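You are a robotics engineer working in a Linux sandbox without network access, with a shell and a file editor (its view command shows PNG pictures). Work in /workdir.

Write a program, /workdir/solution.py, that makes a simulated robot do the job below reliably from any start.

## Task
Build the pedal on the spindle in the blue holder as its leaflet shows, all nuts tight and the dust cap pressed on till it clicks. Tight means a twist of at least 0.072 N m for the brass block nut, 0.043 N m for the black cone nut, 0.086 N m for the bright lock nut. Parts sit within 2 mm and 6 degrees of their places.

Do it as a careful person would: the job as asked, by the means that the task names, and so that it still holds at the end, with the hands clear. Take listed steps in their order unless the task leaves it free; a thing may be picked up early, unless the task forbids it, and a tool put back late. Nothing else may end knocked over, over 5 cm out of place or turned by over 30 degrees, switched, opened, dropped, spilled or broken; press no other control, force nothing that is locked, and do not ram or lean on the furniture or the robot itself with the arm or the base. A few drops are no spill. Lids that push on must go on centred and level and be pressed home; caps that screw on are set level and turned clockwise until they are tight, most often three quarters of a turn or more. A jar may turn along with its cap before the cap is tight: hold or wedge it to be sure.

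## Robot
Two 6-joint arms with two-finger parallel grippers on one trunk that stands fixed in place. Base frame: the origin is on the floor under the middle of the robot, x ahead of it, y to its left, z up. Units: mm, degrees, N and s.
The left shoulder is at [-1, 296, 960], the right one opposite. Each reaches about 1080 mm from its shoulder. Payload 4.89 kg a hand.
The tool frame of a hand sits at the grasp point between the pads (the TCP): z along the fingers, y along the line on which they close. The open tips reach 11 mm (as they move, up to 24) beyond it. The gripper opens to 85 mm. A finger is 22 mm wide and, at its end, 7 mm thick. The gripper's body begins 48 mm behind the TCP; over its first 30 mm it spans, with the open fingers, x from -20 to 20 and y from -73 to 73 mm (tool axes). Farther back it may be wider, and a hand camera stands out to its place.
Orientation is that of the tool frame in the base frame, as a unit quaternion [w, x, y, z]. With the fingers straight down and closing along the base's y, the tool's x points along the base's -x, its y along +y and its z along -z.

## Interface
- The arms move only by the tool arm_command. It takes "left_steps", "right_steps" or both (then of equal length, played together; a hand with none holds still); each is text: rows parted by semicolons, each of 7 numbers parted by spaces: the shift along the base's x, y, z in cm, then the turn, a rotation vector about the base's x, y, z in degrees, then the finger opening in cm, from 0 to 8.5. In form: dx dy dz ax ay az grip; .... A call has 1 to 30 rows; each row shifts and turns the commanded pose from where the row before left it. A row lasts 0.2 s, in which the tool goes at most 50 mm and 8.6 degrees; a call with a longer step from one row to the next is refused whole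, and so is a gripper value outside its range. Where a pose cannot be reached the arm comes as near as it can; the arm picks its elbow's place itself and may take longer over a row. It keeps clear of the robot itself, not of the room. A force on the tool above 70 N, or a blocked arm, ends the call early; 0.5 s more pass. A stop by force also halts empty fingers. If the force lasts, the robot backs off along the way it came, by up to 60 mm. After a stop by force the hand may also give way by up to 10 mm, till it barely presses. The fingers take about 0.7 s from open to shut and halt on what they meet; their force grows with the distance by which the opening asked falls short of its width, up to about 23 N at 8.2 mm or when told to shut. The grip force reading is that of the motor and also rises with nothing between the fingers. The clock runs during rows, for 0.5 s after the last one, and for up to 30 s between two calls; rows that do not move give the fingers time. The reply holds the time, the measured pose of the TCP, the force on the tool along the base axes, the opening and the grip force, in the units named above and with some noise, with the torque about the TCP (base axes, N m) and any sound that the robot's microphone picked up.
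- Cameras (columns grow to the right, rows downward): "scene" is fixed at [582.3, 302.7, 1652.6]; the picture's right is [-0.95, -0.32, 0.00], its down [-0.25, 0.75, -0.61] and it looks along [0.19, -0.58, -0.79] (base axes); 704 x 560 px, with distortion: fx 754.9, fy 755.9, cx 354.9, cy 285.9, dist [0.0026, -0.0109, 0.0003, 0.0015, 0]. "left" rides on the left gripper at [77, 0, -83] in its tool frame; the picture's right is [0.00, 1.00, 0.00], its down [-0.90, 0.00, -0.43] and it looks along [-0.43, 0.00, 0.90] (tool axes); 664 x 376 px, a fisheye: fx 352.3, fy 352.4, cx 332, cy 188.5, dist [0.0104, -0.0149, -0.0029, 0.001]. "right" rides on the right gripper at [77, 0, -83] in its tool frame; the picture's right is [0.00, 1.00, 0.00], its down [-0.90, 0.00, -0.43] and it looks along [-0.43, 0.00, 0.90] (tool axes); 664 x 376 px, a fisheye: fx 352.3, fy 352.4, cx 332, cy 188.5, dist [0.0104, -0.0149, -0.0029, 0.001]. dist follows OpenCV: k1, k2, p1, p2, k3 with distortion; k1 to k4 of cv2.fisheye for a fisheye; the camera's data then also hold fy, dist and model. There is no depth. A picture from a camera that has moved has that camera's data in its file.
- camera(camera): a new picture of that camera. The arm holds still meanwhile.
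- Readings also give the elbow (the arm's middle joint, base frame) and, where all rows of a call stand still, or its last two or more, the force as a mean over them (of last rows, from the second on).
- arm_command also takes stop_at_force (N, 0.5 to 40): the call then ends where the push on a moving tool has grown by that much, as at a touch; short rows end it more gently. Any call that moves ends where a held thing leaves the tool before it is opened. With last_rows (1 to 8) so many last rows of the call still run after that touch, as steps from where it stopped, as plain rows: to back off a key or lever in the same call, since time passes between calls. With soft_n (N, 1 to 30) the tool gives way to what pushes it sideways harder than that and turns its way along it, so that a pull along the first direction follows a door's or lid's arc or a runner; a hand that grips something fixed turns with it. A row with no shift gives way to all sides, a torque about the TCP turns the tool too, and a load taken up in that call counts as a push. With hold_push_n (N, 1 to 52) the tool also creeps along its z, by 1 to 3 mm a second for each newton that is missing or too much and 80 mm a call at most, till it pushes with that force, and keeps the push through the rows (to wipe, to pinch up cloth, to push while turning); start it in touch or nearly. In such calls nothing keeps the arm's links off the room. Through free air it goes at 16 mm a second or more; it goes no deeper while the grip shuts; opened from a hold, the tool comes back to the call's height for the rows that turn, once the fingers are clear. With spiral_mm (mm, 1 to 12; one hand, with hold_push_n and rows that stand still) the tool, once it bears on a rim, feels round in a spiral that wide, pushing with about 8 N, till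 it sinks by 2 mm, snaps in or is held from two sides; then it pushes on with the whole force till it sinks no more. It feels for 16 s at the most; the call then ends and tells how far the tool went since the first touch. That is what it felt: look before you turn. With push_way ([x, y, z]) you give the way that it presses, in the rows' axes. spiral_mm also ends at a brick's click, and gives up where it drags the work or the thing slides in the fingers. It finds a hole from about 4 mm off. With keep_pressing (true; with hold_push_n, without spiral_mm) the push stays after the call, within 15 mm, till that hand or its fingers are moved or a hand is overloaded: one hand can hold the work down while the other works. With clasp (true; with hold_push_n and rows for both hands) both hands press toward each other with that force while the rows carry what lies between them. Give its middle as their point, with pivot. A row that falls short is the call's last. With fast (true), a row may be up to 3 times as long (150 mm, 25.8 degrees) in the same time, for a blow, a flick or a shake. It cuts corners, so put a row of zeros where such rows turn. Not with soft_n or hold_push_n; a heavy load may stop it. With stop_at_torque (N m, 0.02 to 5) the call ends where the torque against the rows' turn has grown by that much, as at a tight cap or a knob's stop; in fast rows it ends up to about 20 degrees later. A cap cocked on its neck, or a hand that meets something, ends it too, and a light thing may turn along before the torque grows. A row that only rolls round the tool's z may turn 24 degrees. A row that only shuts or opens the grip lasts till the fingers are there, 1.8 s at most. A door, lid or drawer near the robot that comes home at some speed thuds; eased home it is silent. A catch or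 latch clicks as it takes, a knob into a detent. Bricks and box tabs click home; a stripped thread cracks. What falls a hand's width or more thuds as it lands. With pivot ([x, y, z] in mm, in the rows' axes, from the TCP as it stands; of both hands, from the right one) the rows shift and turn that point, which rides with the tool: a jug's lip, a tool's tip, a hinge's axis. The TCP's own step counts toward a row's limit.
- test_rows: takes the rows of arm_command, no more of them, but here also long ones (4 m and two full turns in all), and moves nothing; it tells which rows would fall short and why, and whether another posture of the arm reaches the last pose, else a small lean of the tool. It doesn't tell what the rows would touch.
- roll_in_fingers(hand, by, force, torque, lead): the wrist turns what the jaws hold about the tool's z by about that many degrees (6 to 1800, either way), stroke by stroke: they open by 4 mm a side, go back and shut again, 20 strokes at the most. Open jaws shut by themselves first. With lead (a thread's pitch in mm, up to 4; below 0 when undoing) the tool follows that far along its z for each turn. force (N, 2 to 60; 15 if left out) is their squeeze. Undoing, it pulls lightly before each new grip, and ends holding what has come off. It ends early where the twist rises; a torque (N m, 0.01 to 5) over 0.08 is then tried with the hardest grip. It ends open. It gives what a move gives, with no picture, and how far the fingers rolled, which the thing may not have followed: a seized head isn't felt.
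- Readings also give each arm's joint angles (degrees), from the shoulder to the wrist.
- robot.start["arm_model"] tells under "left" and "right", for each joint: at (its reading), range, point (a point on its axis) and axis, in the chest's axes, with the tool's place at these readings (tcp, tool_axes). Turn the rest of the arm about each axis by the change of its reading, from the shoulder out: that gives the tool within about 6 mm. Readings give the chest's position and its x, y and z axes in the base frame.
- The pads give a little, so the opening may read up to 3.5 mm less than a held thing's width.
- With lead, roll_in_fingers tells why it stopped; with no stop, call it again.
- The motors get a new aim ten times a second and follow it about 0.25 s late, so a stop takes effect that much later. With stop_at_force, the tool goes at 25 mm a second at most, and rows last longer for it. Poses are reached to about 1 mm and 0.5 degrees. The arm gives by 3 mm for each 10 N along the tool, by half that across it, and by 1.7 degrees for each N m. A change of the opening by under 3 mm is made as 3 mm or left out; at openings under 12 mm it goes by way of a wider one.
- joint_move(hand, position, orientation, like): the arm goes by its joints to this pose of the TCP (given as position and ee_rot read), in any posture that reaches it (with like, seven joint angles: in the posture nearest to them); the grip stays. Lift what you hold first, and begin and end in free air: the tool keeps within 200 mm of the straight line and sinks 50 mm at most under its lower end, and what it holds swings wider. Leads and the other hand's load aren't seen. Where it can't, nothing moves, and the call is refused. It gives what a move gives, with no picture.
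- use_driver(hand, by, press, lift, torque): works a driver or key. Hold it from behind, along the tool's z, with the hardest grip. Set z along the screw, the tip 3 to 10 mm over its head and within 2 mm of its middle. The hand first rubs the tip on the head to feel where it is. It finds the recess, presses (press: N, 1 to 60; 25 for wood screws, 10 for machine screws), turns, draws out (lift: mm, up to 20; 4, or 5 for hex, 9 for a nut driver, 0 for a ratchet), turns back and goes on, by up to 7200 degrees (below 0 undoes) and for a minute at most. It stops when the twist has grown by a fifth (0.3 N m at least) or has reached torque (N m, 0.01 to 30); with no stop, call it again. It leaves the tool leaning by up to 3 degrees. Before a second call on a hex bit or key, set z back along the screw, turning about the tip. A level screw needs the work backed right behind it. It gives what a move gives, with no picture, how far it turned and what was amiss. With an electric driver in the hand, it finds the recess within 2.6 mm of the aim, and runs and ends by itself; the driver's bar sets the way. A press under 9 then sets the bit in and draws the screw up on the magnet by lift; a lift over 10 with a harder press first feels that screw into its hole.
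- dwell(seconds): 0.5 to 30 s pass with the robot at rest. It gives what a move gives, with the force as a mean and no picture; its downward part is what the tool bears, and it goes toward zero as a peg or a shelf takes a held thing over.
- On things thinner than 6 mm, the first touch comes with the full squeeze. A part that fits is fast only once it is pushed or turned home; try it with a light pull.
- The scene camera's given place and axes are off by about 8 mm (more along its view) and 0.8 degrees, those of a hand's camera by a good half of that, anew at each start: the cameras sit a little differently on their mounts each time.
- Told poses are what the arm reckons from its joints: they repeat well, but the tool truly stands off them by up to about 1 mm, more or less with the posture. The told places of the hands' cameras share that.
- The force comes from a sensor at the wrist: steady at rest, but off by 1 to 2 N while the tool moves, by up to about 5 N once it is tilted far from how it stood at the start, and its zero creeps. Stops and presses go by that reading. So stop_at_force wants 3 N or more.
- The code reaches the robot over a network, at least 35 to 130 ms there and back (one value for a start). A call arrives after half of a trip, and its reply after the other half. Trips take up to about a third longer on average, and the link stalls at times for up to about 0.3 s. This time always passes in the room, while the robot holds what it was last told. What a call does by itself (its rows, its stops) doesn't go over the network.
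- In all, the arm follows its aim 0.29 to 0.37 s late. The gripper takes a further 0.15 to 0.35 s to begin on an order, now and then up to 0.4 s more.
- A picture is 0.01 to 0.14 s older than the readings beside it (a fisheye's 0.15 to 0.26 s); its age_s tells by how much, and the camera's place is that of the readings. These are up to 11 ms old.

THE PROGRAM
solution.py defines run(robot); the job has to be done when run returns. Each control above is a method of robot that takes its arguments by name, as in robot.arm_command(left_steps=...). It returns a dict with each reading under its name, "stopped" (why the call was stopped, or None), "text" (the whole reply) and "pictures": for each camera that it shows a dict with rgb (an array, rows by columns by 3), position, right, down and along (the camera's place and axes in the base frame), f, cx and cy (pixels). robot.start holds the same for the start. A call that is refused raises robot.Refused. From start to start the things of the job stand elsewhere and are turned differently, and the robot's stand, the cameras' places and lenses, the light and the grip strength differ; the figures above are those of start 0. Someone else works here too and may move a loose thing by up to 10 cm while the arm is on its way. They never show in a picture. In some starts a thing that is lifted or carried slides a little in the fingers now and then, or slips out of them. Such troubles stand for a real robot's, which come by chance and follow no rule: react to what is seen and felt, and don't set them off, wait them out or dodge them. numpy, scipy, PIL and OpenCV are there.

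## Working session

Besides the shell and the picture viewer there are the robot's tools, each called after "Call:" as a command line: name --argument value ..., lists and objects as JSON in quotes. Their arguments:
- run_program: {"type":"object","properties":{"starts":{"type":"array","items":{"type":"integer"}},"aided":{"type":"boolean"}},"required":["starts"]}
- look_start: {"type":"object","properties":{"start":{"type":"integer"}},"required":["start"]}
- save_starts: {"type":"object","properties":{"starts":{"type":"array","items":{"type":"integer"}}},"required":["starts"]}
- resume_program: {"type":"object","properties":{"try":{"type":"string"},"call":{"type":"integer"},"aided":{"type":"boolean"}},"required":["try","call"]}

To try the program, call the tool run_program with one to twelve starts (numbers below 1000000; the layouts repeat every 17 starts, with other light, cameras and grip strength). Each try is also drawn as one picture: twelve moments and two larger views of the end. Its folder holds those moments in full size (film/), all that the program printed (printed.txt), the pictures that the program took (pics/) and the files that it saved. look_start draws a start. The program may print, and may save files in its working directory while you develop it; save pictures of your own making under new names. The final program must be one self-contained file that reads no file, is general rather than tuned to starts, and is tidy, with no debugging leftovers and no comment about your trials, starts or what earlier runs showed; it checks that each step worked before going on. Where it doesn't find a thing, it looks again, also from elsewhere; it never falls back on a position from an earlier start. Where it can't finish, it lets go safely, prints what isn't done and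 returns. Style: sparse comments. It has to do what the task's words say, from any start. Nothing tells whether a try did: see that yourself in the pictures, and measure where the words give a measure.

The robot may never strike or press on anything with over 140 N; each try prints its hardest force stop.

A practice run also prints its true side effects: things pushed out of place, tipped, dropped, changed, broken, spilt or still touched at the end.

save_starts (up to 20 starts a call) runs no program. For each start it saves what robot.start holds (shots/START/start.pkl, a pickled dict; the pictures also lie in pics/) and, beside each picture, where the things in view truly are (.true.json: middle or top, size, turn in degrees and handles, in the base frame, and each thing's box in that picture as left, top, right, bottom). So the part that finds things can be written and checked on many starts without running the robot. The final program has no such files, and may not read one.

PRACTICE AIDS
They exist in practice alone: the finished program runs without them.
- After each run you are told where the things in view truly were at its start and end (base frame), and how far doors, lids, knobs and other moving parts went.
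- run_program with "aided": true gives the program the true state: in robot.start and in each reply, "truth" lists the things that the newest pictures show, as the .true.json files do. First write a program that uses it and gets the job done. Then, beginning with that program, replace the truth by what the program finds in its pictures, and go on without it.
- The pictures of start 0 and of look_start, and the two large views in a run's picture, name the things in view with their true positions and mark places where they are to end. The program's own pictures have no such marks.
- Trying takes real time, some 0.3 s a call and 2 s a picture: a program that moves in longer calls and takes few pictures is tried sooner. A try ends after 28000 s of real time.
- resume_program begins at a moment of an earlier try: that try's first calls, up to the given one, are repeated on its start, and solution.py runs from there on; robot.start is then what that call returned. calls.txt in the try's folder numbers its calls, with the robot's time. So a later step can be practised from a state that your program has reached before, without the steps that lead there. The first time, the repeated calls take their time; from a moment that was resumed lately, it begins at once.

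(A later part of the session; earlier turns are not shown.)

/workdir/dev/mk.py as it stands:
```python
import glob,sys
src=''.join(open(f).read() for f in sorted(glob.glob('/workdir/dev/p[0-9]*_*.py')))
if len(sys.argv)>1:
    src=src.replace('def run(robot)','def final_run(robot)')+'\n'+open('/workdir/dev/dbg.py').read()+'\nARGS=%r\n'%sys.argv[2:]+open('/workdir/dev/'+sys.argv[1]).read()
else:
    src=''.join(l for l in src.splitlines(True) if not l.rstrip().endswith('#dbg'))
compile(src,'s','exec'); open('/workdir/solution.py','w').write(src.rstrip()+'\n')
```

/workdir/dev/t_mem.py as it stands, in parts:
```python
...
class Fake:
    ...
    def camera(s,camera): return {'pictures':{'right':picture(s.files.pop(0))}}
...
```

Call:
run_program --starts '[69,70,71,72,73,74,75,76,77,78]'

```text
start 69: the program ran to its end; ended at 1746 s after 1030 calls; force stops 0; side effects: none; picture: runs/055_start69/film.png
truly, at the start (base frame, mm): dust seal middle [460.0, -609.0, 759.0], turned -95.0 degrees; ball cage middle [466.0, -544.0, 759.0], turned -95.0 degrees; ball cage middle [595.0, -490.0, 759.0], turned -95.0 degrees; pedal cup middle [523.0, -614.0, 762.0], turned -95.0 degrees; pedal cup middle [528.0, -549.0, 758.0], turned -95.0 degrees; pedal cage frame middle [744.0, -386.0, 790.0], turned -127.0 degrees; chrome barrel middle [635.0, -255.0, 792.0], turned -98.0 degrees; tread block middle [835.0, -397.0, 781.0], turned -145.0 degrees; tread block middle [729.0, -364.0, 754.0], turned -37.0 degrees; outer end plate middle [718.0, -169.0, 759.0], turned -98.0 degrees; spindle washer middle [585.0, -619.0, 758.0], turned -95.0 degrees; brass block nut middle [598.0, -121.0, 761.0], turned -98.0 degrees; brass block nut middle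 [590.0, -181.0, 761.0], turned -98.0 degrees; black cone nut middle [590.0, -554.0, 761.0], turned -95.0 degrees; bright lock nut middle [651.0, -614.0, 760.0], turned -95.0 degrees; black dust cap middle [678.0, -140.0, 761.0], turned 67.0 degrees
truly, at the end (base frame, mm): dust seal middle [675.0, -365.0, 772.0], turned -89.0 degrees; ball cage middle [675.0, -365.0, 776.0], turned -95.0 degrees; pedal cup middle [675.0, -365.0, 779.0], turned -89.0 degrees; pedal cup middle [675.0, -365.0, 860.0], turned -88.0 degrees; pedal cage frame middle [675.0, -365.0, 824.0], turned 90.0 degrees; chrome barrel middle [675.0, -365.0, 820.0], turned -105.0 degrees; tread block middle [675.0, -391.0, 820.0], turned -90.0 degrees; tread block middle [675.0, -339.0, 820.0], turned 91.0 degrees; outer end plate middle [674.0, -365.0, 862.0], turned -90.0 degrees; spindle washer middle [675.0, -365.0, 876.0], turned -62.0 degrees; brass block nut middle [675.0, -339.0, 868.0], turned 77.0 degrees; brass block nut middle [675.0, -391.0, 868.0], turned -110.0 degrees; black cone nut middle [675.0, -365.0, 871.0], turned -102.0 degrees; bright lock nut middle [675.0, -365.0, 880.0], turned -100.0 degrees; black dust cap middle [675.0, -365.0, 878.0], turned 47.0 degrees; bearing board middle [560.0, -552.0, 750.0], turned -95.0 degrees
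The pedal is built.

start 70: the program ran to its end; ended at 1789 s after 1126 calls; force stops 0; side effects: none; picture: runs/055_start70/film.png
truly, at the start (base frame, mm): dust seal middle [484.0, -508.0, 759.0], turned -89.0 degrees; ball cage middle [484.0, -443.0, 759.0], turned -89.0 degrees; ball cage middle [608.0, -376.0, 759.0], turned -89.0 degrees; pedal cup middle [547.0, -507.0, 762.0], turned -89.0 degrees; pedal cup middle [547.0, -442.0, 758.0], turned -89.0 degrees; pedal cage frame middle [794.0, -263.0, 790.0], turned 174.0 degrees; chrome barrel middle [664.0, -167.0, 792.0], turned -87.0 degrees; tread block middle [607.0, -279.0, 781.0], turned -92.0 degrees; tread block middle [724.0, -303.0, 781.0], turned -110.0 degrees; outer end plate middle [729.0, -66.0, 759.0], turned -87.0 degrees; spindle washer middle [609.0, -506.0, 758.0], turned -89.0 degrees; brass block nut middle [602.0, -43.0, 761.0], turned -87.0 degrees; brass block nut middle [606.0, -103.0, 761.0], turned -87.0 degrees; black cone nut middle [609.0, -441.0, 761.0], turned -89.0 degrees; bright lock nut middle [674.0, -496.0, 760.0], turned -89.0 degrees; black dust cap middle [406.0, -135.0, 752.0], turned -145.0 degrees
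truly, at the end (base frame, mm): dust seal middle [675.0, -265.0, 772.0], turned -110.0 degrees; ball cage middle [675.0, -265.0, 776.0], turned -106.0 degrees; ball cage middle [676.0, -265.0, 863.0], turned -111.0 degrees; pedal cup middle [675.0, -265.0, 779.0], turned -79.0 degrees; pedal cup middle [676.0, -265.0, 860.0], turned -91.0 degrees; pedal cage frame middle [676.0, -265.0, 824.0], turned 89.0 degrees; chrome barrel middle [675.0, -265.0, 820.0], turned -90.0 degrees; tread block middle [676.0, -240.0, 820.0], turned -90.0 degrees; tread block middle [675.0, -291.0, 820.0], turned 89.0 degrees; outer end plate middle [676.0, -265.0, 862.0], turned -91.0 degrees; spindle washer middle [675.0, -265.0, 876.0], turned -63.0 degrees; brass block nut middle [676.0, -239.0, 868.0], turned -153.0 degrees; brass block nut middle [675.0, -291.0, 868.0], turned -112.0 degrees; black cone nut middle [675.0, -265.0, 871.0], turned -90.0 degrees; bright lock nut middle [675.0, -265.0, 880.0], turned -112.0 degrees; black dust cap middle [675.0, -265.0, 877.0], turned -141.0 degrees
The pedal is built.

start 71: the program ran to its end; ended at 1740 s after 1022 calls; force stops 0; side effects: none; picture: runs/055_start71/film.png
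truly, at the start (base frame, mm): dust seal middle [664.0, -631.0, 759.0], turned -92.0 degrees; ball cage middle [665.0, -566.0, 759.0], turned -92.0 degrees; ball cage middle [792.0, -504.0, 759.0], turned -92.0 degrees; pedal cup middle [727.0, -632.0, 762.0], turned -92.0 degrees; pedal cup middle [728.0, -567.0, 758.0], turned -92.0 degrees; pedal cage frame middle [858.0, -327.0, 790.0], turned 125.0 degrees; chrome barrel middle [729.0, -250.0, 792.0], turned -90.0 degrees; tread block middle [559.0, -463.0, 781.0], turned 144.0 degrees; tread block middle [854.0, -103.0, 790.0], turned 98.0 degrees; outer end plate middle [798.0, -153.0, 759.0], turned -90.0 degrees; spindle washer middle [789.0, -634.0, 758.0], turned -92.0 degrees; brass block nut middle [673.0, -123.0, 761.0], turned -90.0 degrees; brass block nut middle [673.0, -183.0, 761.0], turned -90.0 degrees; black cone nut middle [790.0, -569.0, 761.0], turned -92.0 degrees; bright lock nut middle [854.0, -626.0, 760.0], turned -92.0 degrees; black dust cap middle [599.0, -368.0, 752.0], turned 92.0 degrees
truly, at the end (base frame, mm): dust seal middle [725.0, -365.0, 772.0], turned -104.0 degrees; ball cage middle [725.0, -365.0, 776.0], turned -74.0 degrees; pedal cup middle [725.0, -365.0, 779.0], turned -104.0 degrees; pedal cup middle [725.0, -365.0, 860.0], turned -85.0 degrees; pedal cage frame middle [725.0, -365.0, 824.0], turned 90.0 degrees; chrome barrel middle [725.0, -365.0, 820.0], turned -86.0 degrees; tread block middle [725.0, -339.0, 820.0], turned 91.0 degrees; tread block middle [725.0, -391.0, 820.0], turned 89.0 degrees; outer end plate middle [724.0, -365.0, 862.0], turned -90.0 degrees; brass block nut middle [725.0, -339.0, 868.0], turned -106.0 degrees; brass block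 nut middle [725.0, -391.0, 868.0], turned -120.0 degrees; black cone nut middle [725.0, -365.0, 871.0], turned -91.0 degrees; black dust cap middle [725.0, -365.0, 877.0], turned 91.0 degrees; block board middle [773.0, -188.0, 754.0], turned -90.0 degrees; bearing board middle [760.0, -568.0, 750.0], turned -92.0 degrees
The pedal is built.

start 72: the program ran to its end; ended at 2014 s after 1197 calls; force stops 0; side effects: none; picture: runs/055_start72/film.png
truly, at the start (base frame, mm): dust seal middle [691.0, -578.0, 759.0], turned -81.0 degrees; ball cage middle [681.0, -514.0, 759.0], turned -81.0 degrees; ball cage middle [794.0, -429.0, 759.0], turned -81.0 degrees; pedal cup middle [753.0, -568.0, 762.0], turned -81.0 degrees; pedal cup middle [743.0, -503.0, 758.0], turned -81.0 degrees; pedal cage frame middle [747.0, -191.0, 753.0], turned -3.0 degrees; chrome barrel middle [741.0, -207.0, 792.0], turned -92.0 degrees; tread block middle [593.0, -115.0, 781.0], turned -94.0 degrees; tread block middle [872.0, -63.0, 790.0], turned 103.0 degrees; outer end plate middle [814.0, -112.0, 759.0], turned -92.0 degrees; spindle washer middle [815.0, -558.0, 758.0], turned -81.0 degrees; brass block nut middle [690.0, -78.0, 761.0], turned -92.0 degrees; brass block nut middle [688.0, -138.0, 761.0], turned -92.0 degrees; black cone nut middle [804.0, -494.0, 761.0], turned -81.0 degrees; bright lock nut middle [877.0, -537.0, 760.0], turned -81.0 degrees; black dust cap middle [844.0, -332.0, 752.0], turned -53.0 degrees
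truly, at the end (base frame, mm): dust seal middle [775.0, -315.0, 772.0], turned -77.0 degrees; pedal cup middle [775.0, -315.0, 779.0], turned -87.0 degrees; pedal cup middle [775.0, -316.0, 860.0], turned -66.0 degrees; pedal cage frame middle [775.0, -316.0, 824.0], turned 90.0 degrees; chrome barrel middle [775.0, -315.0, 820.0], turned -70.0 degrees; tread block middle [775.0, -290.0, 820.0], turned -86.0 degrees; tread block middle [776.0, -342.0, 820.0], turned 90.0 degrees; outer end plate middle [775.0, -316.0, 862.0], turned -90.0 degrees; brass block nut middle [775.0, -290.0, 868.0], turned -167.0 degrees; brass block nut middle [775.0, -342.0, 868.0], turned -113.0 degrees; black cone nut middle [775.0, -315.0, 871.0], turned -90.0 degrees; black dust cap middle [775.0, -315.0, 877.0], turned -102.0 degrees; bearing board middle [775.0, -498.0, 750.0], turned -81.0 degrees; block board middle [788.0, -146.0, 754.0], turned -92.0 degrees
Trying again: the frame has left the fingers
Trying again: the brass nut has left the fingers
The pedal is built.

start 73: the program ran to its end; ended at 2938 s after 1828 calls; force stops 1, the hardest at 285 N; side effects: none; picture: runs/055_start73/film.png
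truly, at the start (base frame, mm): dust seal middle [621.0, -572.0, 759.0], turned -90.0 degrees; ball cage middle [621.0, -507.0, 759.0], turned -90.0 degrees; ball cage middle [746.0, -443.0, 759.0], turned -90.0 degrees; pedal cup middle [684.0, -572.0, 762.0], turned -90.0 degrees; pedal cup middle [684.0, -507.0, 758.0], turned -90.0 degrees; pedal cage frame middle [849.0, -161.0, 770.0], turned -85.0 degrees; chrome barrel middle [623.0, -195.0, 792.0], turned -91.0 degrees; tread block middle [600.0, -244.0, 751.0], turned -9.0 degrees; tread block middle [844.0, -254.0, 781.0], turned 152.0 degrees; outer end plate middle [696.0, -100.0, 759.0], turned -91.0 degrees; spindle washer middle [746.0, -573.0, 758.0], turned -90.0 degrees; brass block nut middle [571.0, -67.0, 761.0], turned -91.0 degrees; brass block nut middle [570.0, -127.0, 761.0], turned -91.0 degrees; black cone nut middle [746.0, -508.0, 761.0], turned -90.0 degrees; bright lock nut middle [811.0, -563.0, 760.0], turned -90.0 degrees; black dust cap middle [573.0, -362.0, 752.0], turned -161.0 degrees
truly, at the end (base frame, mm): dust seal middle [675.0, -315.0, 772.0], turned 69.0 degrees; ball cage middle [676.0, -315.0, 776.0], turned -101.0 degrees; pedal cup middle [675.0, -315.0, 779.0], turned -111.0 degrees; pedal cup middle [676.0, -315.0, 860.0], turned -90.0 degrees; pedal cage frame middle [676.0, -315.0, 824.0], turned -89.0 degrees; chrome barrel middle [676.0, -315.0, 820.0], turned -91.0 degrees; tread block middle [676.0, -341.0, 820.0], turned 90.0 degrees; tread block middle [676.0, -289.0, 820.0], turned 94.0 degrees; outer end plate middle [676.0, -315.0, 862.0], turned -90.0 degrees; spindle washer middle [675.0, -315.0, 876.0], turned -113.0 degrees; brass block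 nut middle [676.0, -289.0, 868.0], turned -101.0 degrees; brass block nut middle [676.0, -341.0, 868.0], turned -117.0 degrees; black cone nut middle [675.0, -315.0, 871.0], turned -91.0 degrees; bright lock nut middle [675.0, -315.0, 880.0], turned -97.0 degrees; black dust cap middle [675.0, -315.0, 877.0], turned -163.0 degrees; block board middle [670.0, -134.0, 754.0], turned -91.0 degrees
Trying again: the arm was stopped on its way
Trying again: the frame did not go down its rod
Trying again: the frame did not get down to the table
Trying again: the frame did not go down its rod
Trying again: the frame did not go down its rod
Trying again: the frame did not get down to the table
Trying again: the frame did not go down its rod
Trying again: the frame did not go down its rod
Trying again: the frame did not get down to the table
Trying again: the frame is not in its place
Trying again: the brass nut did not go down its rod
Trying again: the cone nut did not go down its rod
Trying again: the cone nut did not go down its rod
The pedal is built.

start 74: the program ran to its end; ended at 2290 s after 1399 calls; force stops 0; side effects: none; picture: runs/055_start74/film.png
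truly, at the start (base frame, mm): dust seal middle [530.0, -642.0, 759.0], turned -90.0 degrees; ball cage middle [530.0, -577.0, 759.0], turned -90.0 degrees; ball cage middle [655.0, -511.0, 759.0], turned -90.0 degrees; pedal cup middle [593.0, -642.0, 762.0], turned -90.0 degrees; pedal cup middle [593.0, -577.0, 758.0], turned -90.0 degrees; pedal cage frame middle [812.0, -455.0, 790.0], turned 166.0 degrees; chrome barrel middle [715.0, -290.0, 792.0], turned -92.0 degrees; tread block middle [786.0, -399.0, 781.0], turned -37.0 degrees; tread block middle [546.0, -231.0, 781.0], turned -114.0 degrees; outer end plate middle [788.0, -196.0, 759.0], turned -92.0 degrees; spindle washer middle [655.0, -641.0, 758.0], turned -90.0 degrees; brass block nut middle [665.0, -161.0, 761.0], turned -92.0 degrees; brass block nut middle [662.0, -221.0, 761.0], turned -92.0 degrees; black cone nut middle [655.0, -576.0, 761.0], turned -90.0 degrees; bright lock nut middle [720.0, -631.0, 760.0], turned -90.0 degrees; black dust cap middle [851.0, -391.0, 752.0], turned 140.0 degrees
truly, at the end (base frame, mm): dust seal middle [725.0, -415.0, 772.0], turned -74.0 degrees; ball cage middle [725.0, -415.0, 776.0], turned -73.0 degrees; pedal cup middle [725.0, -415.0, 779.0], turned -74.0 degrees; pedal cup middle [725.0, -415.0, 860.0], turned -87.0 degrees; pedal cage frame middle [725.0, -415.0, 824.0], turned 92.0 degrees; chrome barrel middle [725.0, -415.0, 819.0], turned -90.0 degrees; tread block middle [726.0, -441.0, 820.0], turned -91.0 degrees; tread block middle [724.0, -390.0, 820.0], turned -87.0 degrees; outer end plate middle [725.0, -416.0, 862.0], turned -88.0 degrees; brass block nut middle [724.0, -389.0, 868.0], turned -102.0 degrees; brass block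 nut middle [726.0, -441.0, 868.0], turned -100.0 degrees; black cone nut middle [725.0, -415.0, 871.0], turned -90.0 degrees; bright lock nut middle [725.0, -415.0, 880.0], turned -111.0 degrees; black dust cap middle [725.0, -415.0, 877.0], turned 139.0 degrees; bearing board middle [624.0, -577.0, 750.0], turned -90.0 degrees; block board middle [761.0, -229.0, 754.0], turned -92.0 degrees
Trying again: the tread block has left the fingers
The pedal is built.

start 75: the program ran to its end; ended at 1719 s after 1019 calls; force stops 0; side effects: none; picture: runs/055_start75/film.png
truly, at the start (base frame, mm): dust seal middle [714.0, -512.0, 759.0], turned -97.0 degrees; ball cage middle [723.0, -448.0, 759.0], turned -97.0 degrees; ball cage middle [855.0, -399.0, 759.0], turned -97.0 degrees; pedal cup middle [777.0, -520.0, 762.0], turned -97.0 degrees; pedal cup middle [785.0, -456.0, 758.0], turned -97.0 degrees; pedal cage frame middle [603.0, -56.0, 790.0], turned 177.0 degrees; chrome barrel middle [765.0, -156.0, 792.0], turned -90.0 degrees; tread block middle [615.0, -275.0, 781.0], turned 164.0 degrees; tread block middle [698.0, -297.0, 781.0], turned 112.0 degrees; outer end plate middle [836.0, -59.0, 759.0], turned -90.0 degrees; spindle washer middle [838.0, -528.0, 758.0], turned -97.0 degrees; brass block nut middle [711.0, -29.0, 761.0], turned -90.0 degrees; brass block nut middle [711.0, -89.0, 761.0], turned -90.0 degrees; black cone nut middle [847.0, -463.0, 761.0], turned -97.0 degrees; bright lock nut middle [904.0, -526.0, 760.0], turned -97.0 degrees; black dust cap middle [617.0, -188.0, 752.0], turned -58.0 degrees
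truly, at the end (base frame, mm): dust seal middle [775.0, -265.0, 772.0], turned -116.0 degrees; pedal cup middle [775.0, -266.0, 779.0], turned -94.0 degrees; pedal cup middle [775.0, -265.0, 860.0], turned -92.0 degrees; pedal cage frame middle [775.0, -266.0, 824.0], turned 87.0 degrees; chrome barrel middle [775.0, -265.0, 820.0], turned -95.0 degrees; tread block middle [774.0, -292.0, 820.0], turned 90.0 degrees; tread block middle [776.0, -240.0, 820.0], turned 86.0 degrees; outer end plate middle [776.0, -266.0, 862.0], turned 88.0 degrees; brass block nut middle [774.0, -292.0, 868.0], turned 97.0 degrees; brass block nut middle [777.0, -240.0, 868.0], turned -111.0 degrees; black cone nut middle [775.0, -265.0, 871.0], turned -90.0 degrees; black dust cap middle [775.0, -265.0, 877.0], turned -57.0 degrees; block board middle [811.0, -94.0, 754.0], turned -90.0 degrees; bearing board middle [816.0, -460.0, 750.0], turned -97.0 degrees
The pedal is built.

start 76: the program ran to its end; ended at 1780 s after 1066 calls; force stops 0; side effects: none; picture: runs/055_start76/film.png
truly, at the start (base frame, mm): dust seal middle [634.0, -627.0, 759.0], turned -77.0 degrees; ball cage middle [619.0, -563.0, 759.0], turned -77.0 degrees; ball cage middle [726.0, -472.0, 759.0], turned -77.0 degrees; pedal cup middle [695.0, -613.0, 762.0], turned -77.0 degrees; pedal cup middle [680.0, -549.0, 758.0], turned -77.0 degrees; pedal cage frame middle [679.0, -301.0, 764.0], turned -128.0 degrees; chrome barrel middle [701.0, -246.0, 792.0], turned -90.0 degrees; tread block middle [837.0, -318.0, 781.0], turned -170.0 degrees; tread block middle [936.0, -104.0, 752.0], turned -81.0 degrees; outer end plate middle [772.0, -150.0, 759.0], turned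 -90.0 degrees; spindle washer middle [755.0, -599.0, 758.0], turned -77.0 degrees; brass block nut middle [647.0, -119.0, 761.0], turned -90.0 degrees; brass block nut middle [646.0, -179.0, 761.0], turned -90.0 degrees; black cone nut middle [741.0, -535.0, 761.0], turned -77.0 degrees; bright lock nut middle [816.0, -575.0, 760.0], turned -77.0 degrees; black dust cap middle [770.0, -274.0, 761.0], turned -164.0 degrees
truly, at the end (base frame, mm): dust seal middle [725.0, -365.0, 772.0], turned -91.0 degrees; ball cage middle [725.0, -364.0, 776.0], turned -67.0 degrees; pedal cup middle [725.0, -364.0, 779.0], turned -76.0 degrees; pedal cup middle [725.0, -364.0, 860.0], turned -75.0 degrees; pedal cage frame middle [725.0, -364.0, 824.0], turned 90.0 degrees; chrome barrel middle [725.0, -365.0, 820.0], turned -89.0 degrees; tread block middle [725.0, -338.0, 820.0], turned -90.0 degrees; tread block middle [725.0, -390.0, 820.0], turned 90.0 degrees; outer end plate middle [724.0, -364.0, 862.0], turned -90.0 degrees; brass block nut middle [725.0, -338.0, 868.0], turned 116.0 degrees; black cone nut middle [725.0, -365.0, 871.0], turned -30.0 degrees; bright lock nut middle [725.0, -365.0, 880.0], turned -114.0 degrees; black dust cap middle [725.0, -365.0, 877.0], turned -164.0 degrees; bearing board middle [711.0, -541.0, 750.0], turned -77.0 degrees; block board middle [746.0, -185.0, 754.0], turned -90.0 degrees
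The pedal is built.

start 77: the program ran to its end; ended at 1622 s after 988 calls; force stops 0; side effects: none; picture: runs/055_start77/film.png
truly, at the start (base frame, mm): dust seal middle [547.0, -614.0, 759.0], turned -96.0 degrees; ball cage middle [554.0, -549.0, 759.0], turned -96.0 degrees; ball cage middle [685.0, -497.0, 759.0], turned -96.0 degrees; pedal cup middle [610.0, -620.0, 762.0], turned -96.0 degrees; pedal cup middle [617.0, -556.0, 758.0], turned -96.0 degrees; pedal cage frame middle [850.0, -341.0, 790.0], turned -151.0 degrees; chrome barrel middle [716.0, -246.0, 792.0], turned -94.0 degrees; tread block middle [597.0, -318.0, 781.0], turned -145.0 degrees; tread block middle [790.0, -417.0, 781.0], turned 26.0 degrees; outer end plate middle [792.0, -154.0, 759.0], turned -94.0 degrees; spindle washer middle [672.0, -627.0, 758.0], turned -96.0 degrees; brass block nut middle [669.0, -116.0, 761.0], turned -94.0 degrees; brass block nut middle [665.0, -176.0, 761.0], turned -94.0 degrees; black cone nut middle [679.0, -562.0, 761.0], turned -96.0 degrees; bright lock nut middle [737.0, -624.0, 760.0], turned -96.0 degrees; black dust cap middle [715.0, -204.0, 761.0], turned 27.0 degrees
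truly, at the end (base frame, mm): dust seal middle [725.0, -365.0, 772.0], turned -85.0 degrees; ball cage middle [725.0, -365.0, 776.0], turned -93.0 degrees; pedal cup middle [725.0, -365.0, 779.0], turned -93.0 degrees; pedal cup middle [725.0, -365.0, 860.0], turned -87.0 degrees; pedal cage frame middle [725.0, -365.0, 824.0], turned 91.0 degrees; chrome barrel middle [725.0, -365.0, 820.0], turned -92.0 degrees; tread block middle [724.0, -339.0, 820.0], turned -88.0 degrees; tread block middle [725.0, -390.0, 820.0], turned 90.0 degrees; outer end plate middle [725.0, -365.0, 862.0], turned -89.0 degrees; brass block nut middle [724.0, -338.0, 868.0], turned 142.0 degrees; brass block nut middle [725.0, -390.0, 868.0], turned -113.0 degrees; black cone nut middle [725.0, -365.0, 871.0], turned -90.0 degrees; bright lock nut middle [725.0, -365.0, 880.0], turned -103.0 degrees; black dust cap middle [725.0, -365.0, 878.0], turned 26.0 degrees; bearing board middle [648.0, -559.0, 750.0], turned -96.0 degrees; block board middle [764.0, -187.0, 754.0], turned -94.0 degrees
The pedal is built.

start 78: the program ran to its end; ended at 1751 s after 1080 calls; force stops 0; side effects: none; picture: runs/055_start78/film.png
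truly, at the start (base frame, mm): dust seal middle [644.0, -526.0, 759.0], turned -91.0 degrees; ball cage middle [645.0, -461.0, 759.0], turned -91.0 degrees; ball cage middle [770.0, -398.0, 759.0], turned -91.0 degrees; pedal cup middle [707.0, -527.0, 762.0], turned -91.0 degrees; pedal cup middle [708.0, -462.0, 758.0], turned -91.0 degrees; pedal cage frame middle [646.0, -110.0, 790.0], turned -146.0 degrees; chrome barrel middle [795.0, -152.0, 792.0], turned -90.0 degrees; tread block middle [914.0, -6.0, 790.0], turned -35.0 degrees; tread block middle [921.0, -216.0, 781.0], turned 175.0 degrees; outer end plate middle [865.0, -55.0, 759.0], turned -90.0 degrees; spindle washer middle [769.0, -528.0, 758.0], turned -91.0 degrees; brass block nut middle [740.0, -25.0, 761.0], turned -90.0 degrees; brass block nut middle [740.0, -85.0, 761.0], turned -90.0 degrees; black cone nut middle [770.0, -463.0, 761.0], turned -91.0 degrees; bright lock nut middle [834.0, -518.0, 760.0], turned -91.0 degrees; black dust cap middle [984.0, -266.0, 752.0], turned 65.0 degrees
truly, at the end (base frame, mm): dust seal middle [825.0, -265.0, 772.0], turned -94.0 degrees; ball cage middle [825.0, -264.0, 776.0], turned -94.0 degrees; ball cage middle [825.0, -265.0, 863.0], turned -109.0 degrees; pedal cup middle [825.0, -264.0, 779.0], turned -94.0 degrees; pedal cup middle [825.0, -264.0, 860.0], turned -88.0 degrees; pedal cage frame middle [825.0, -264.0, 824.0], turned 88.0 degrees; chrome barrel middle [825.0, -265.0, 820.0], turned -93.0 degrees; tread block middle [824.0, -290.0, 820.0], turned -90.0 degrees; tread block middle [826.0, -238.0, 820.0], turned -92.0 degrees; outer end plate middle [825.0, -264.0, 862.0], turned 88.0 degrees; spindle washer middle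 [825.0, -265.0, 876.0], turned -128.0 degrees; brass block nut middle [826.0, -238.0, 868.0], turned -111.0 degrees; black cone nut middle [825.0, -265.0, 871.0], turned -91.0 degrees; bright lock nut middle [825.0, -265.0, 880.0], turned -116.0 degrees; black dust cap middle [825.0, -265.0, 878.0], turned 77.0 degrees; bearing board middle [739.0, -462.0, 750.0], turned -91.0 degrees
The pedal is built.
```

```bash
cd /workdir; ls runs/055_start73/pics | grep png | wc -l; ls runs/055_start73/pics | head -4; grep -n camera runs/055_start73/calls.txt | awk '{printf "%s:%s ", NR, $1}' | sed 's/:[0-9]*:/:/g' | cut -c1-900; ls runs/055_start73/film
```

```text
203
000_left.json
000_left.png
000_right.json
000_right.png
1:4 2:7 3:10 4:13 5:16 6:19 7:22 8:25 9:28 10:31 11:34 12:37 13:40 14:43 15:46 16:49 17:52 18:55 19:58 20:61 21:64 22:67 23:70 24:73 25:81 26:84 27:88 28:98 29:106 30:109 31:113 32:123 33:147 34:157 35:177 36:187 37:205 38:208 39:211 40:215 41:229 42:232 43:235 44:238 45:241 46:244 47:247 48:250 49:253 50:256 51:259 52:262 53:265 54:268 55:271 56:274 57:277 58:280 59:283 60:286 61:289 62:292 63:295 64:298 65:302 66:305 67:308 68:312 69:322 70:330 71:333 72:336 73:340 74:350 75:448 76:455 77:500 78:545 79:552 80:597 81:643 82:650 83:661 84:664 85:667 86:670 87:675 88:678 89:682 90:685 91:688 92:691 93:694 94:697 95:700 96:703 97:706 98:709 99:712 100:715 101:718 102:721 103:724 104:727 105:730 106:733 107:736 108:739 109:742 110:745 111:748 112:751 113:755 114:759 115:762 116:766 117:776 118:784 119:787 120:791 121:796 122:807 123:828 124:831 125:835 126:845 127:856 128:859 129:862 130:86
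00_0s.png
01_44s.png
02_167s.png
03_270s.png
04_424s.png
05_662s.png
06_1009s.png
07_1246s.png
08_1538s.png
09_1895s.png
10_2587s.png
11_2938s.png
```

```bash
cd /workdir; awk '/CK survey/,/== barrel/' runs/054_start56/printed.txt | cut -c1-200
```

```text
CK survey call 77 94.4
  choose tread block 2414 (6.8, 24.6, 'pitch', -138, 'on pad', array([-16.5,  -0. , -15.3]), 171, 30.6, array([0., 0., 1.]))
  inspect tread block [ 599.5  -244.77  751.66] [-0.64 -0.25  0.42] tilt 89.8 [0.54] 0.54
  choose tread block 2486 (6.4, 24.6, 'pitch', -138, 'on pad', array([-16.6,   0. , -15.2]), 171, 30.6, array([0., 0., 1.]))
  pre tread block [ 0.61 -0.51  0.  ] 0.65
  width 24.0 24.6 [ 0.63  0.1  -0.21] [-1.35 -0.03  1.03]
  inhand [ 1.46  0.51 -1.18] [-0.4 -0. ] 0.67 [ 1.7   0.5  -1.47] [-1.4 -0. ] 0.7
  set True [ 0.03 -1.02 -0.59] tilt 180.0 180.0
  inspect tread block [ 489.53 -314.98  781.3 ] [-0.24 -0.29 -0.  ] tilt 0.0 [0.6] 0.6
CK prep call 109 188.6
== seal
  choose dust seal 312 (0.8, 22, 'pitch', -35, 'on pad', array([-7.5,  0. , -2.4]), 90, 32, array([0., 0., 1.]))
  pre dust seal [-0.66 -0.86  0.  ] 0.61
  width 20.9 22 [-0.11 -0.23  0.11] [-0.96  1.44  0.21]
  inhand [-0.57  0.55 -0.  ] [0. 0.] 0.7 [-0.59  0.58 -0.  ] [-1.4  0. ] 0.72
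  rod 28 [-0.44 -0.32] 0.77
  lower 31.3 end 32.4 [-0.09 -0.03] [-0.7  1.2  2.2]
  probe dust seal -0.5 [-0.6  1.8  0.3] 20.9
CK seal call 137 242.0
== cage
  choose ball cage 312 (1.0, 16.4, 'pitch', -35, 'on pad', array([-7.5,  0. , -2.4]), 90, 26.4, array([0., 0., 1.]))
  pre ball cage [-0.56 -0.77  0.  ] 0.69
  width 16.5 16.4 [ 0.83 -0.51  0.38] [-0.71  1.49  0.53]
  inhand [-0.47  0.57 -0.  ] [0. 0.] 0.72 [-0.4   0.56 -0.  ] [-2.9  0. ] 0.75
  rod 28 [-0.26 -0.42] 0.81
  lower 35.7 end 37.2 [0.01 0.05] [-1.   1.4  1.7]
  probe ball cage 1.1 [-0.6  1.   0. ] 12.3
CK cage call 165 295.8
== cup
  choose lower cup 312 (1.0, 22, 'pitch', -35, 'on pad', array([-4.9,  0. , -6.2]), 90, 32, array([0., 0., 1.]))
  pre lower cup [-0.62 -1.32  0.  ] 0.33
  width 21.1 22 [-0.05 -0.72 -0.39] [-0.75  1.58  0.14]
  inhand [-0.37  0.4   0.  ] [0. 0.] 0.32 [-0.26  0.53  0.  ] [3.6 0. ] 0.36
  rod 28 [-0.26 -0.27] 0.81
  lower 114.5 end 38.3 [-0.32  0.02] [-1.   1.1 -0.5]
   found 0 [0. 0.] -3.3
  lower 67.5 end 38.3 [-0.12 -0.08] [-0.6  1.3 -0.5]
  probe lower cup -0.1 [-0.8  1.9  0.7] 15.6
CK cup call 199 358.3
== frame
  inspect frame [ 848.81 -161.71  769.52] [ 0.14 -0.06  0.  ] tilt 69.8 [0.54] 0.54
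  choose frame 466 None
  choose frame 2658 (3.1, 57.6, 'pitch', 60, 'on pad', array([ 8.8,  0. , -3.8]), 5, 67.6, array([0., 0., 1.]))
  pre frame [0.42 0.31 0.  ] 0.55
  width 57.2 57.6 [-0.05 -0.54 -0.14] [0.27 0.54 0.  ]
  inhand [-1.94  0.55  0.  ] [-0.3 -0. ] 0.62 [-1.44  0.57 -0.27] [-0.7 -0. ] 0.64
  set True [ 0.88 -0.71  0.1 ] tilt 0.0 0.0
  inspect frame [ 445.05 -132.91  790.25] [-0.04  1.7  -0.  ] tilt 0.0 [0.54] 0.52
  choose frame 56 (1.0, 57.6, 'pitch', 0, 'on pad', array([ 0. ,  0. , 11.2]), 90, 67.6, array([0., 0., 1.]))
  pre frame [0.14 0.27 0.  ] 0.58
  width 57.2 57.6 [ 0.31 -0.26 -0.13] [-0.13  0.06  0.46]
  inhand [-1.72  0.36  0.  ] [-0.6 -0. ] 0.58 [-1.77  0.37  0.25] [-0.6 -0. ] 0.57
  rod 28 [0.37 0.13] 0.82
  lower 33.6 end 33.6 [0.17 1.04] [0.5 0.5 0.7]
  seat frame [ 0.38  0.58 -1.04] 0.6 0.48
CK frame call 262 475.1
== barrel
```

```bash
cd /workdir; cat dev/mont.py; sed -n 208,232p runs/055_start73/calls.txt | tr '\n' ';'; ls runs/055_start73/pics | grep png | sed -n 38,48p | tr '\n' ' '
```

```text
import sys, cv2, numpy as np
def mont(ims, cols, out, scale=1.0, rot=False):
    ims=[cv2.imread(i) if isinstance(i,str) else i for i in ims]
    if rot: ims=[i[::-1,::-1] for i in ims]
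    if scale!=1: ims=[cv2.resize(i,None,fx=scale,fy=scale,interpolation=cv2.INTER_CUBIC if scale>1 else cv2.INTER_AREA) for i in ims]
    h=max(i.shape[0] for i in ims); w=max(i.shape[1] for i in ims)
    rows=-(-len(ims)//cols)
    M=np.zeros((rows*h,cols*w,3),np.uint8)
    for k,i in enumerate(ims):
        if i.ndim==2: i=np.dstack([i]*3)
        M[k//cols*h:k//cols*h+i.shape[0],k%cols*w:k%cols*w+i.shape[1]]=i
    cv2.imwrite(out,M)
if __name__=='__main__':
    mont(sys.argv[5:],int(sys.argv[2]),sys.argv[1],float(sys.argv[3]),sys.argv[4]=='r')
208 384.7 s camera;209 387.6 s arm_command;210 388.5 s arm_command;211 388.7 s camera;212 396.0 s arm_command;213 398.2 s arm_command;214 399.1 s arm_command;215 399.3 s camera;216 401.7 s arm_command;217 403.6 s arm_command;218 405.0 s arm_command;219 406.3 s arm_command;220 407.5 s arm_command;221 409.0 s arm_command;222 410.8 s arm_command;223 415.0 s arm_command;224 416.1 s arm_command;225 418.1 s arm_command;226 419.6 s arm_command;227 423.6 s arm_command;228 424.5 s arm_command;229 424.8 s camera;230 427.1 s arm_command;231 428.0 s arm_command;232 428.1 s camera;1083_right.png 1100_right.png 1116_right.png 1134_right.png 1145_right.png 118_right.png 1193_right.png 1205_right.png 1215_right.png 1229_right.png 1248_right.png 
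```

```bash
cd /workdir/runs/055_start73/pics; L=$(ls | grep right.png | sort -n); echo $L | cut -d' ' -f36-50; python ../../../dev/mont.py /tmp/m.png 2 1 r $(echo $L | cut -d' ' -f39-44)
```

```text
208_right.png 219_right.png 239_right.png 242_right.png 245_right.png 249_right.png 265_right.png 268_right.png 271_right.png 274_right.png 277_right.png 280_right.png 283_right.png 287_right.png 290_right.png
```

View /tmp/m.png

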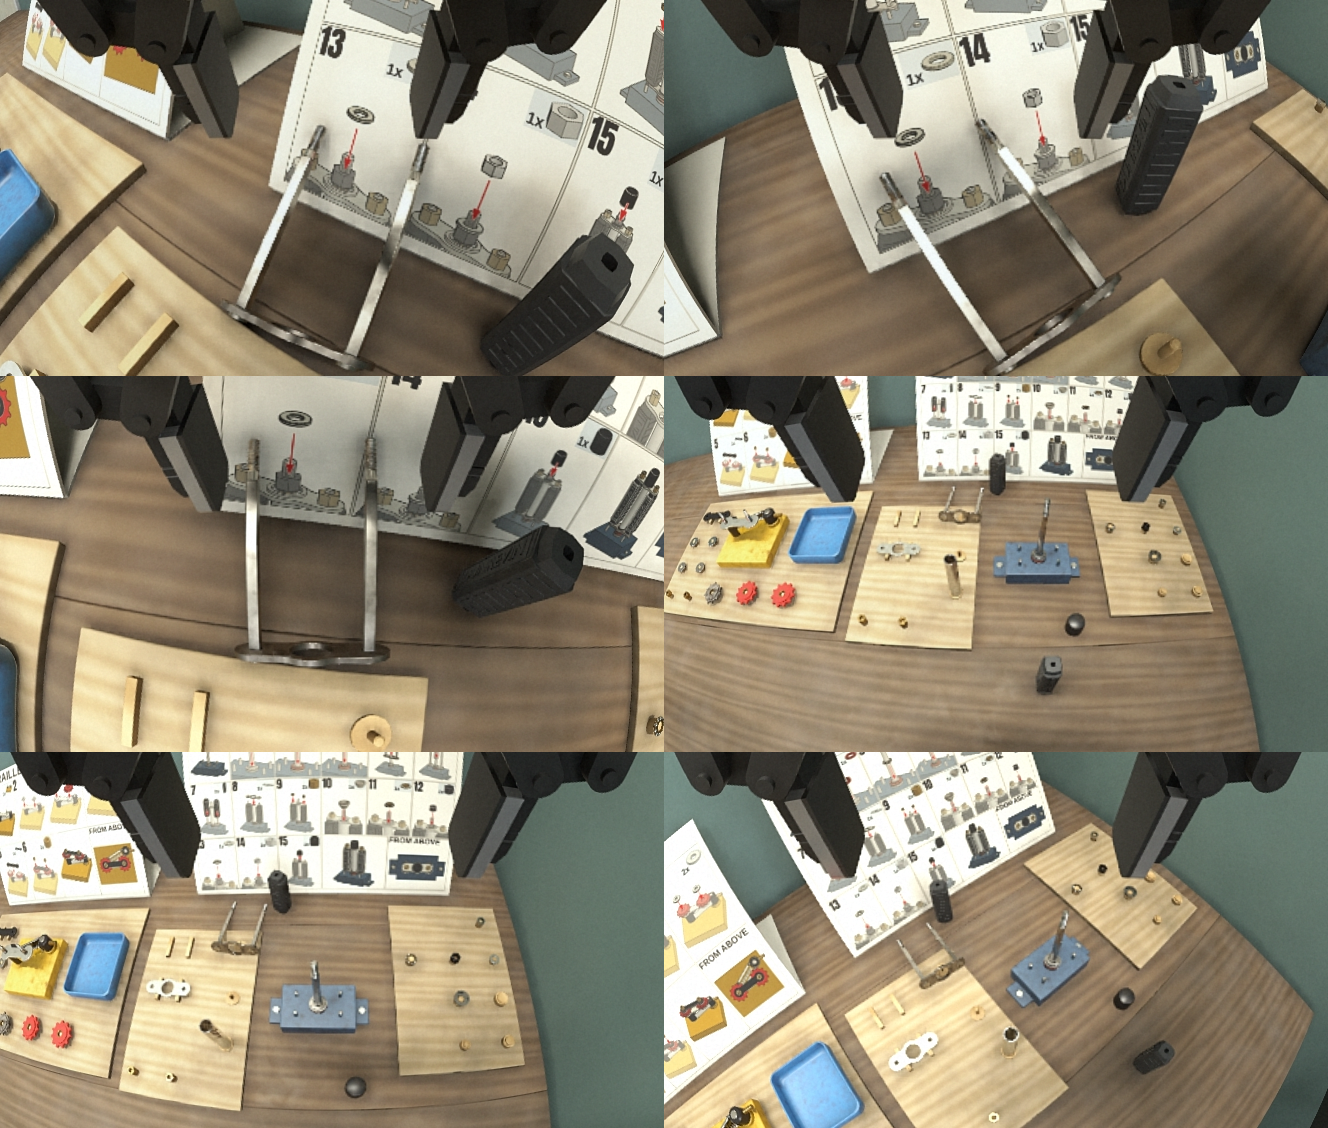

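```bash
cd /workdir/runs/055_start73/pics; L=$(ls | grep right.png | sort -n); python ../../../dev/mont.py /tmp/m.png 3 0.7 r $(echo $L | cut -d' ' -f68-82)
```

```text
(no output)
```

View /tmp/m.png

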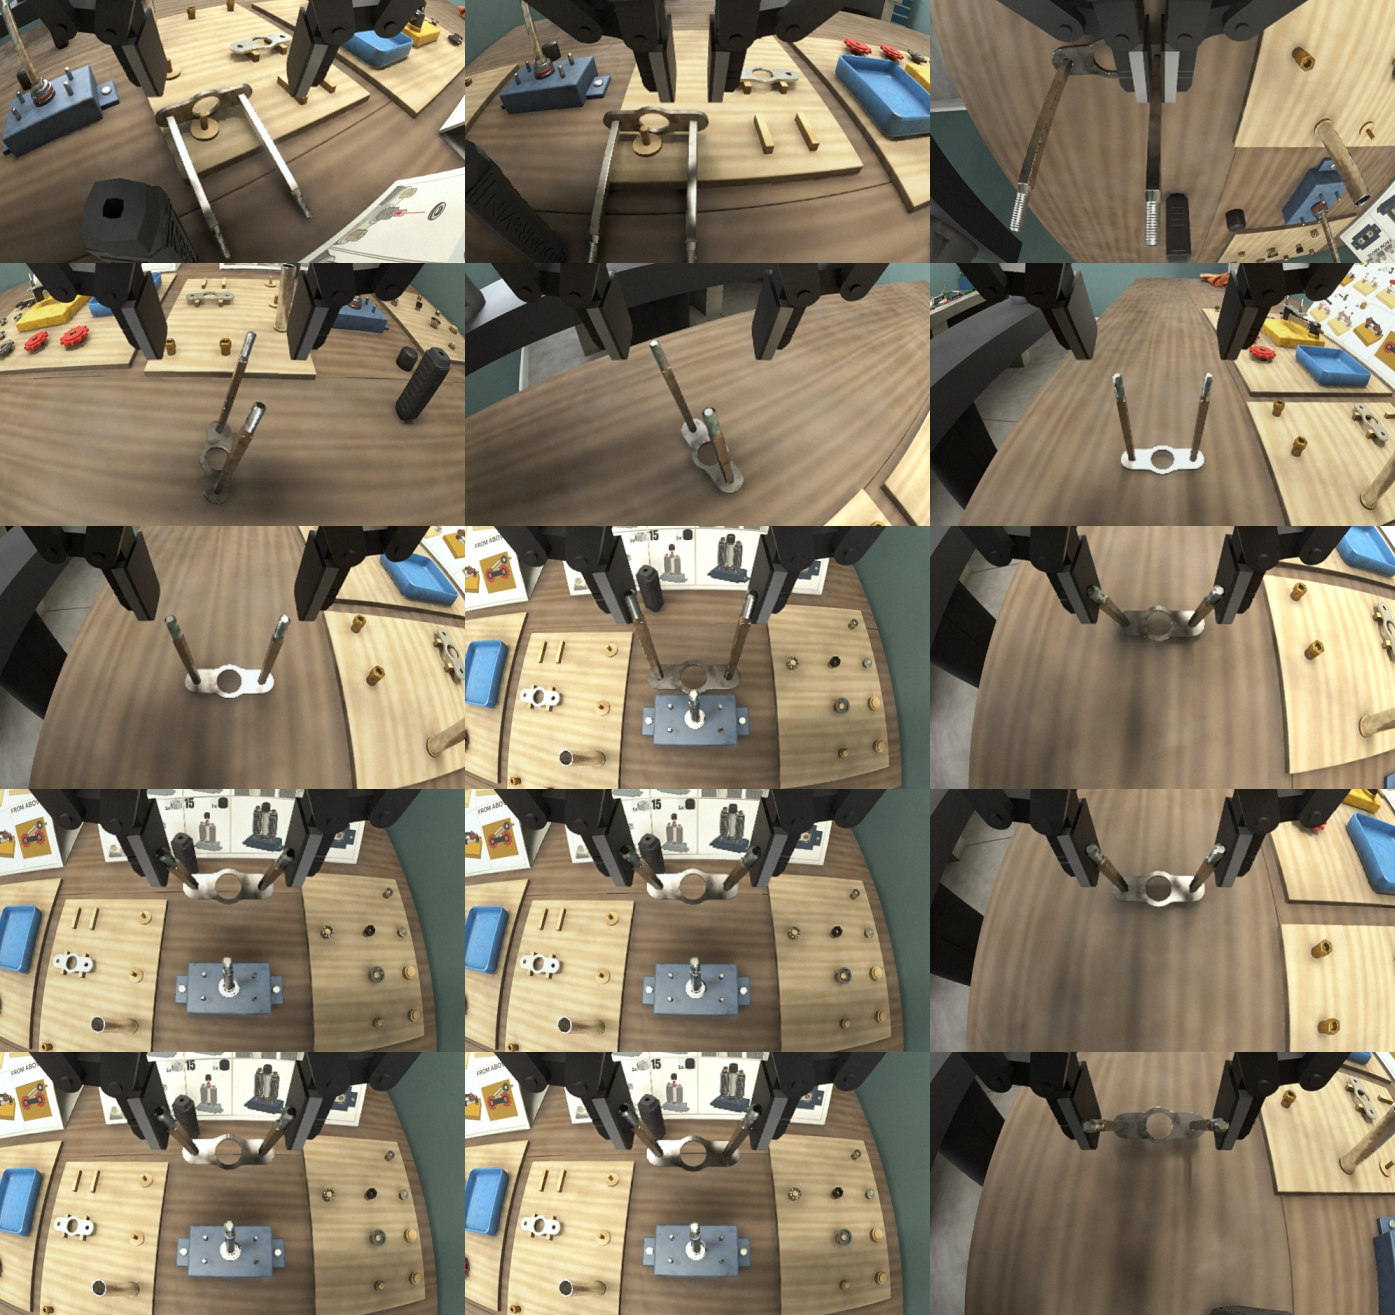

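```bash
cd /workdir; awk '{d=$2-p; p=$2; if ($1>=340 && $1<=662) printf "%s%s:%.1f ", $1, ($4=="camera"?"C":""), d}' runs/055_start73/calls.txt; cd dev; cat > x9.py <<'EOF'
def run(robot):
    s=robot.start; g=s['right_gripper_width']
    print([l for l in s['text'].splitlines() if not l.startswith(('left','chest'))])
    robot.camera(camera='scene'); robot.camera(camera='right'); out=robot.dwell(seconds=0.5)
    print('   ',[(t['name'].split()[-1],*t['centre'],t['yaw'],t['tilt'],t['foot_top_z'][0]) for t in out['truth'] if t['name'].split()[-1] in ('frame',)])
EOF
python mk.py x9.py
```

```text
340C:0.2 341:2.4 342:1.8 343:1.1 344:1.4 345:1.1 346:1.5 347:2.4 348:8.9 349:1.0 350C:0.1 351:1.3 352:1.1 353:1.0 354:5.9 355:0.9 356:1.3 357:1.0 358:1.2 359:1.0 360:1.2 361:1.0 362:1.3 363:1.0 364:1.2 365:1.0 366:1.2 367:1.0 368:1.3 369:1.0 370:1.5 371:1.1 372:0.9 373:1.2 374:1.0 375:1.2 376:1.0 377:1.2 378:1.0 379:1.2 380:1.0 381:1.2 382:0.9 383:1.4 384:1.0 385:1.3 386:0.9 387:1.4 388:1.0 389:1.1 390:1.6 391:0.9 392:1.3 393:0.9 394:1.3 395:1.0 396:1.2 397:1.3 398:1.2 399:1.0 400:1.4 401:1.0 402:1.3 403:1.0 404:1.5 405:0.9 406:1.7 407:1.2 408:1.0 409:1.2 410:1.0 411:1.2 412:1.0 413:1.3 414:0.9 415:1.4 416:0.9 417:1.3 418:0.9 419:1.3 420:1.0 421:1.2 422:0.9 423:1.3 424:1.0 425:1.2 426:1.0 427:1.3 428:1.0 429:1.3 430:1.0 431:1.3 432:1.0 433:1.2 434:1.0 435:1.3 436:0.9 437:1.3 438:0.9 439:1.4 440:1.1 441:1.4 442:0.9 443:1.3 444:1.1 445:5.2 446:5.6 447:0.9 448C:0.2 449:1.6 450:1.1 451:1.2 452:6.3 453:5.3 454:1.0 455C:0.1 456:1.2 457:0.9 458:1.1 459:7.0 460:0.9 461:1.2 462:1.0 463:1.2 464:1.1 465:1.2 466:0.9 467:1.3 468:0.9 469:1.3 470:0.9 471:1.3 472:0.9 473:1.3 474:0.9 475:1.3 476:1.0 477:1.2 478:1.0 479:1.2 480:1.0 481:1.3 482:0.9 483:1.3 484:0.9 485:1.3 486:0.9 487:1.3 488:1.0 489:1.3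 490:1.0 491:1.3 492:0.9 493:1.4 494:0.9 495:1.3 496:1.2 497:5.3 498:1.4 499:0.9 500C:0.2 501:1.1 502:1.0 503:1.1 504:6.8 505:1.0 506:1.2 507:0.9 508:1.3 509:1.0 510:1.2 511:0.9 512:1.3 513:0.9 514:1.3 515:0.9 516:1.3 517:1.0 518:1.3 519:0.9 520:1.4 521:0.9 522:1.4 523:0.9 524:1.3 525:1.0 526:1.2 527:1.0 528:1.2 529:1.0 530:1.3 531:0.9 532:1.3 533:0.9 534:1.4 535:0.9 536:1.3 537:1.0 538:1.3 539:1.0 540:1.2 541:1.2 542:5.3 543:5.2 544:1.0 545C:0.1 546:1.6 547:1.3 548:1.1 549:6.4 550:5.5 551:1.0 552C:0.1 553:1.2 554:0.9 555:1.2 556:7.0 557:1.0 558:1.2 559:1.0 560:1.2 561:1.0 562:1.2 563:1.0 564:1.2 565:1.0 566:1.2 567:1.0 568:1.3 569:1.0 570:1.2 571:1.0 572:1.4 573:0.9 574:1.3 575:0.9 576:1.3 577:0.9 578:1.3 579:1.0 580:1.3 581:0.9 582:1.3 583:0.9 584:1.3 585:1.0 586:1.3 587:0.9 588:1.4 589:0.9 590:1.3 591:0.9 592:1.3 593:1.2 594:5.3 595:1.4 596:1.0 597C:0.1 598:1.2 599:0.9 600:1.2 601:6.7 602:1.1 603:0.9 604:1.4 605:0.9 606:1.2 607:1.0 608:1.3 609:0.9 610:1.2 611:1.0 612:1.2 613:1.0 614:1.3 615:0.9 616:1.2 617:1.0 618:1.3 619:0.9 620:1.2 621:1.0 622:1.3 623:0.9 624:1.3 625:0.9 626:1.3 627:0.9 628:1.3 629:1.0 630:1.3 631:1.0 632:1.3 633:1.0 634:1.3 635:0.9 636:1.3 637:0.9 638:1.3 639:1.1 640:5.4 641:5.0 642:1.0 643C:0.1 644:1.7 645:1.6 646:1.2 647:6.7 648:4.9 649:1.0 650C:0.1 651:1.3 652:1.0 653:1.3 654:6.8 655:2.5 656:1.4 657:1.5 658:1.4 659:3.0 660:1.0 661C:0.1 662:2.8 
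```

Call:
resume_program --try "055_start73" --call 446 --aided true

```text
start 73: the program ran to its end; ended at 753 s after 3 calls; force stops 1, the hardest at 285 N; side effects: pd frame is still touched; picture: runs/056_start73/film.png
truly, at the start (base frame, mm): dust seal middle [621.0, -572.0, 759.0], turned -90.0 degrees; ball cage middle [621.0, -507.0, 759.0], turned -90.0 degrees; ball cage middle [746.0, -443.0, 759.0], turned -90.0 degrees; pedal cup middle [684.0, -572.0, 762.0], turned -90.0 degrees; pedal cup middle [684.0, -507.0, 758.0], turned -90.0 degrees; pedal cage frame middle [849.0, -161.0, 770.0], turned -85.0 degrees; chrome barrel middle [623.0, -195.0, 792.0], turned -91.0 degrees; tread block middle [600.0, -244.0, 751.0], turned -9.0 degrees; tread block middle [844.0, -254.0, 781.0], turned 152.0 degrees; outer end plate middle [696.0, -100.0, 759.0], turned -91.0 degrees; spindle washer middle [746.0, -573.0, 758.0], turned -90.0 degrees; brass block nut middle [571.0, -67.0, 761.0], turned -91.0 degrees; brass block nut middle [570.0, -127.0, 761.0], turned -91.0 degrees; black cone nut middle [746.0, -508.0, 761.0], turned -90.0 degrees; bright lock nut middle [811.0, -563.0, 760.0], turned -90.0 degrees; black dust cap middle [573.0, -362.0, 752.0], turned -161.0 degrees
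truly, at the end (base frame, mm): dust seal middle [675.0, -315.0, 772.0], turned 71.0 degrees; ball cage middle [675.0, -315.0, 776.0], turned -101.0 degrees; ball cage middle [746.0, -443.0, 759.0], turned -90.0 degrees; pedal cup middle [675.0, -315.0, 779.0], turned -110.0 degrees; pedal cup middle [684.0, -507.0, 758.0], turned -90.0 degrees; pedal cage frame middle [443.0, -121.0, 795.0], turned -180.0 degrees; chrome barrel middle [623.0, -195.0, 792.0], turned -91.0 degrees; tread block middle [491.0, -315.0, 781.0], turned 90.0 degrees; tread block middle [844.0, -254.0, 781.0], turned 152.0 degrees; outer end plate middle [696.0, -100.0, 759.0], turned -91.0 degrees; spindle washer middle [746.0, -573.0, 758.0], turned -90.0 degrees; brass block nut middle [571.0, -67.0, 761.0], turned -91.0 degrees; brass block nut middle [570.0, -127.0, 761.0], turned -91.0 degrees; black cone nut middle [746.0, -508.0, 761.0], turned -90.0 degrees; bright lock nut middle [811.0, -563.0, 760.0], turned -90.0 degrees; black dust cap middle [573.0, -362.0, 752.0], turned -161.0 degrees
['clock: 751.6', 'right_position: [442.3, -133.0, 838.5]', 'right_ee_rot: [0.017, 0.708, -0.706, 0.013]', 'right_wrist_force: [-0.2, -1.1, -0.4]', 'right_moment: [0.14, -0.01, 0.01]', 'right_gripper_width: 57.2', 'right_grasp_force: 21.7', 'right_joint angles: [21.7, 14.0, 0.0, 123.7, 136.6, 92.1, -68.3]', 'right_elbow: [153.2, -374.9, 1372.0]', "right joints allow a turn about the tool's z of: [240.0, -100.0]", 'stops so far: 1, the hardest at 285 N']
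    [('frame', 443.0, -120.0, 795.0, -180.0, 23, 743.0)]
```

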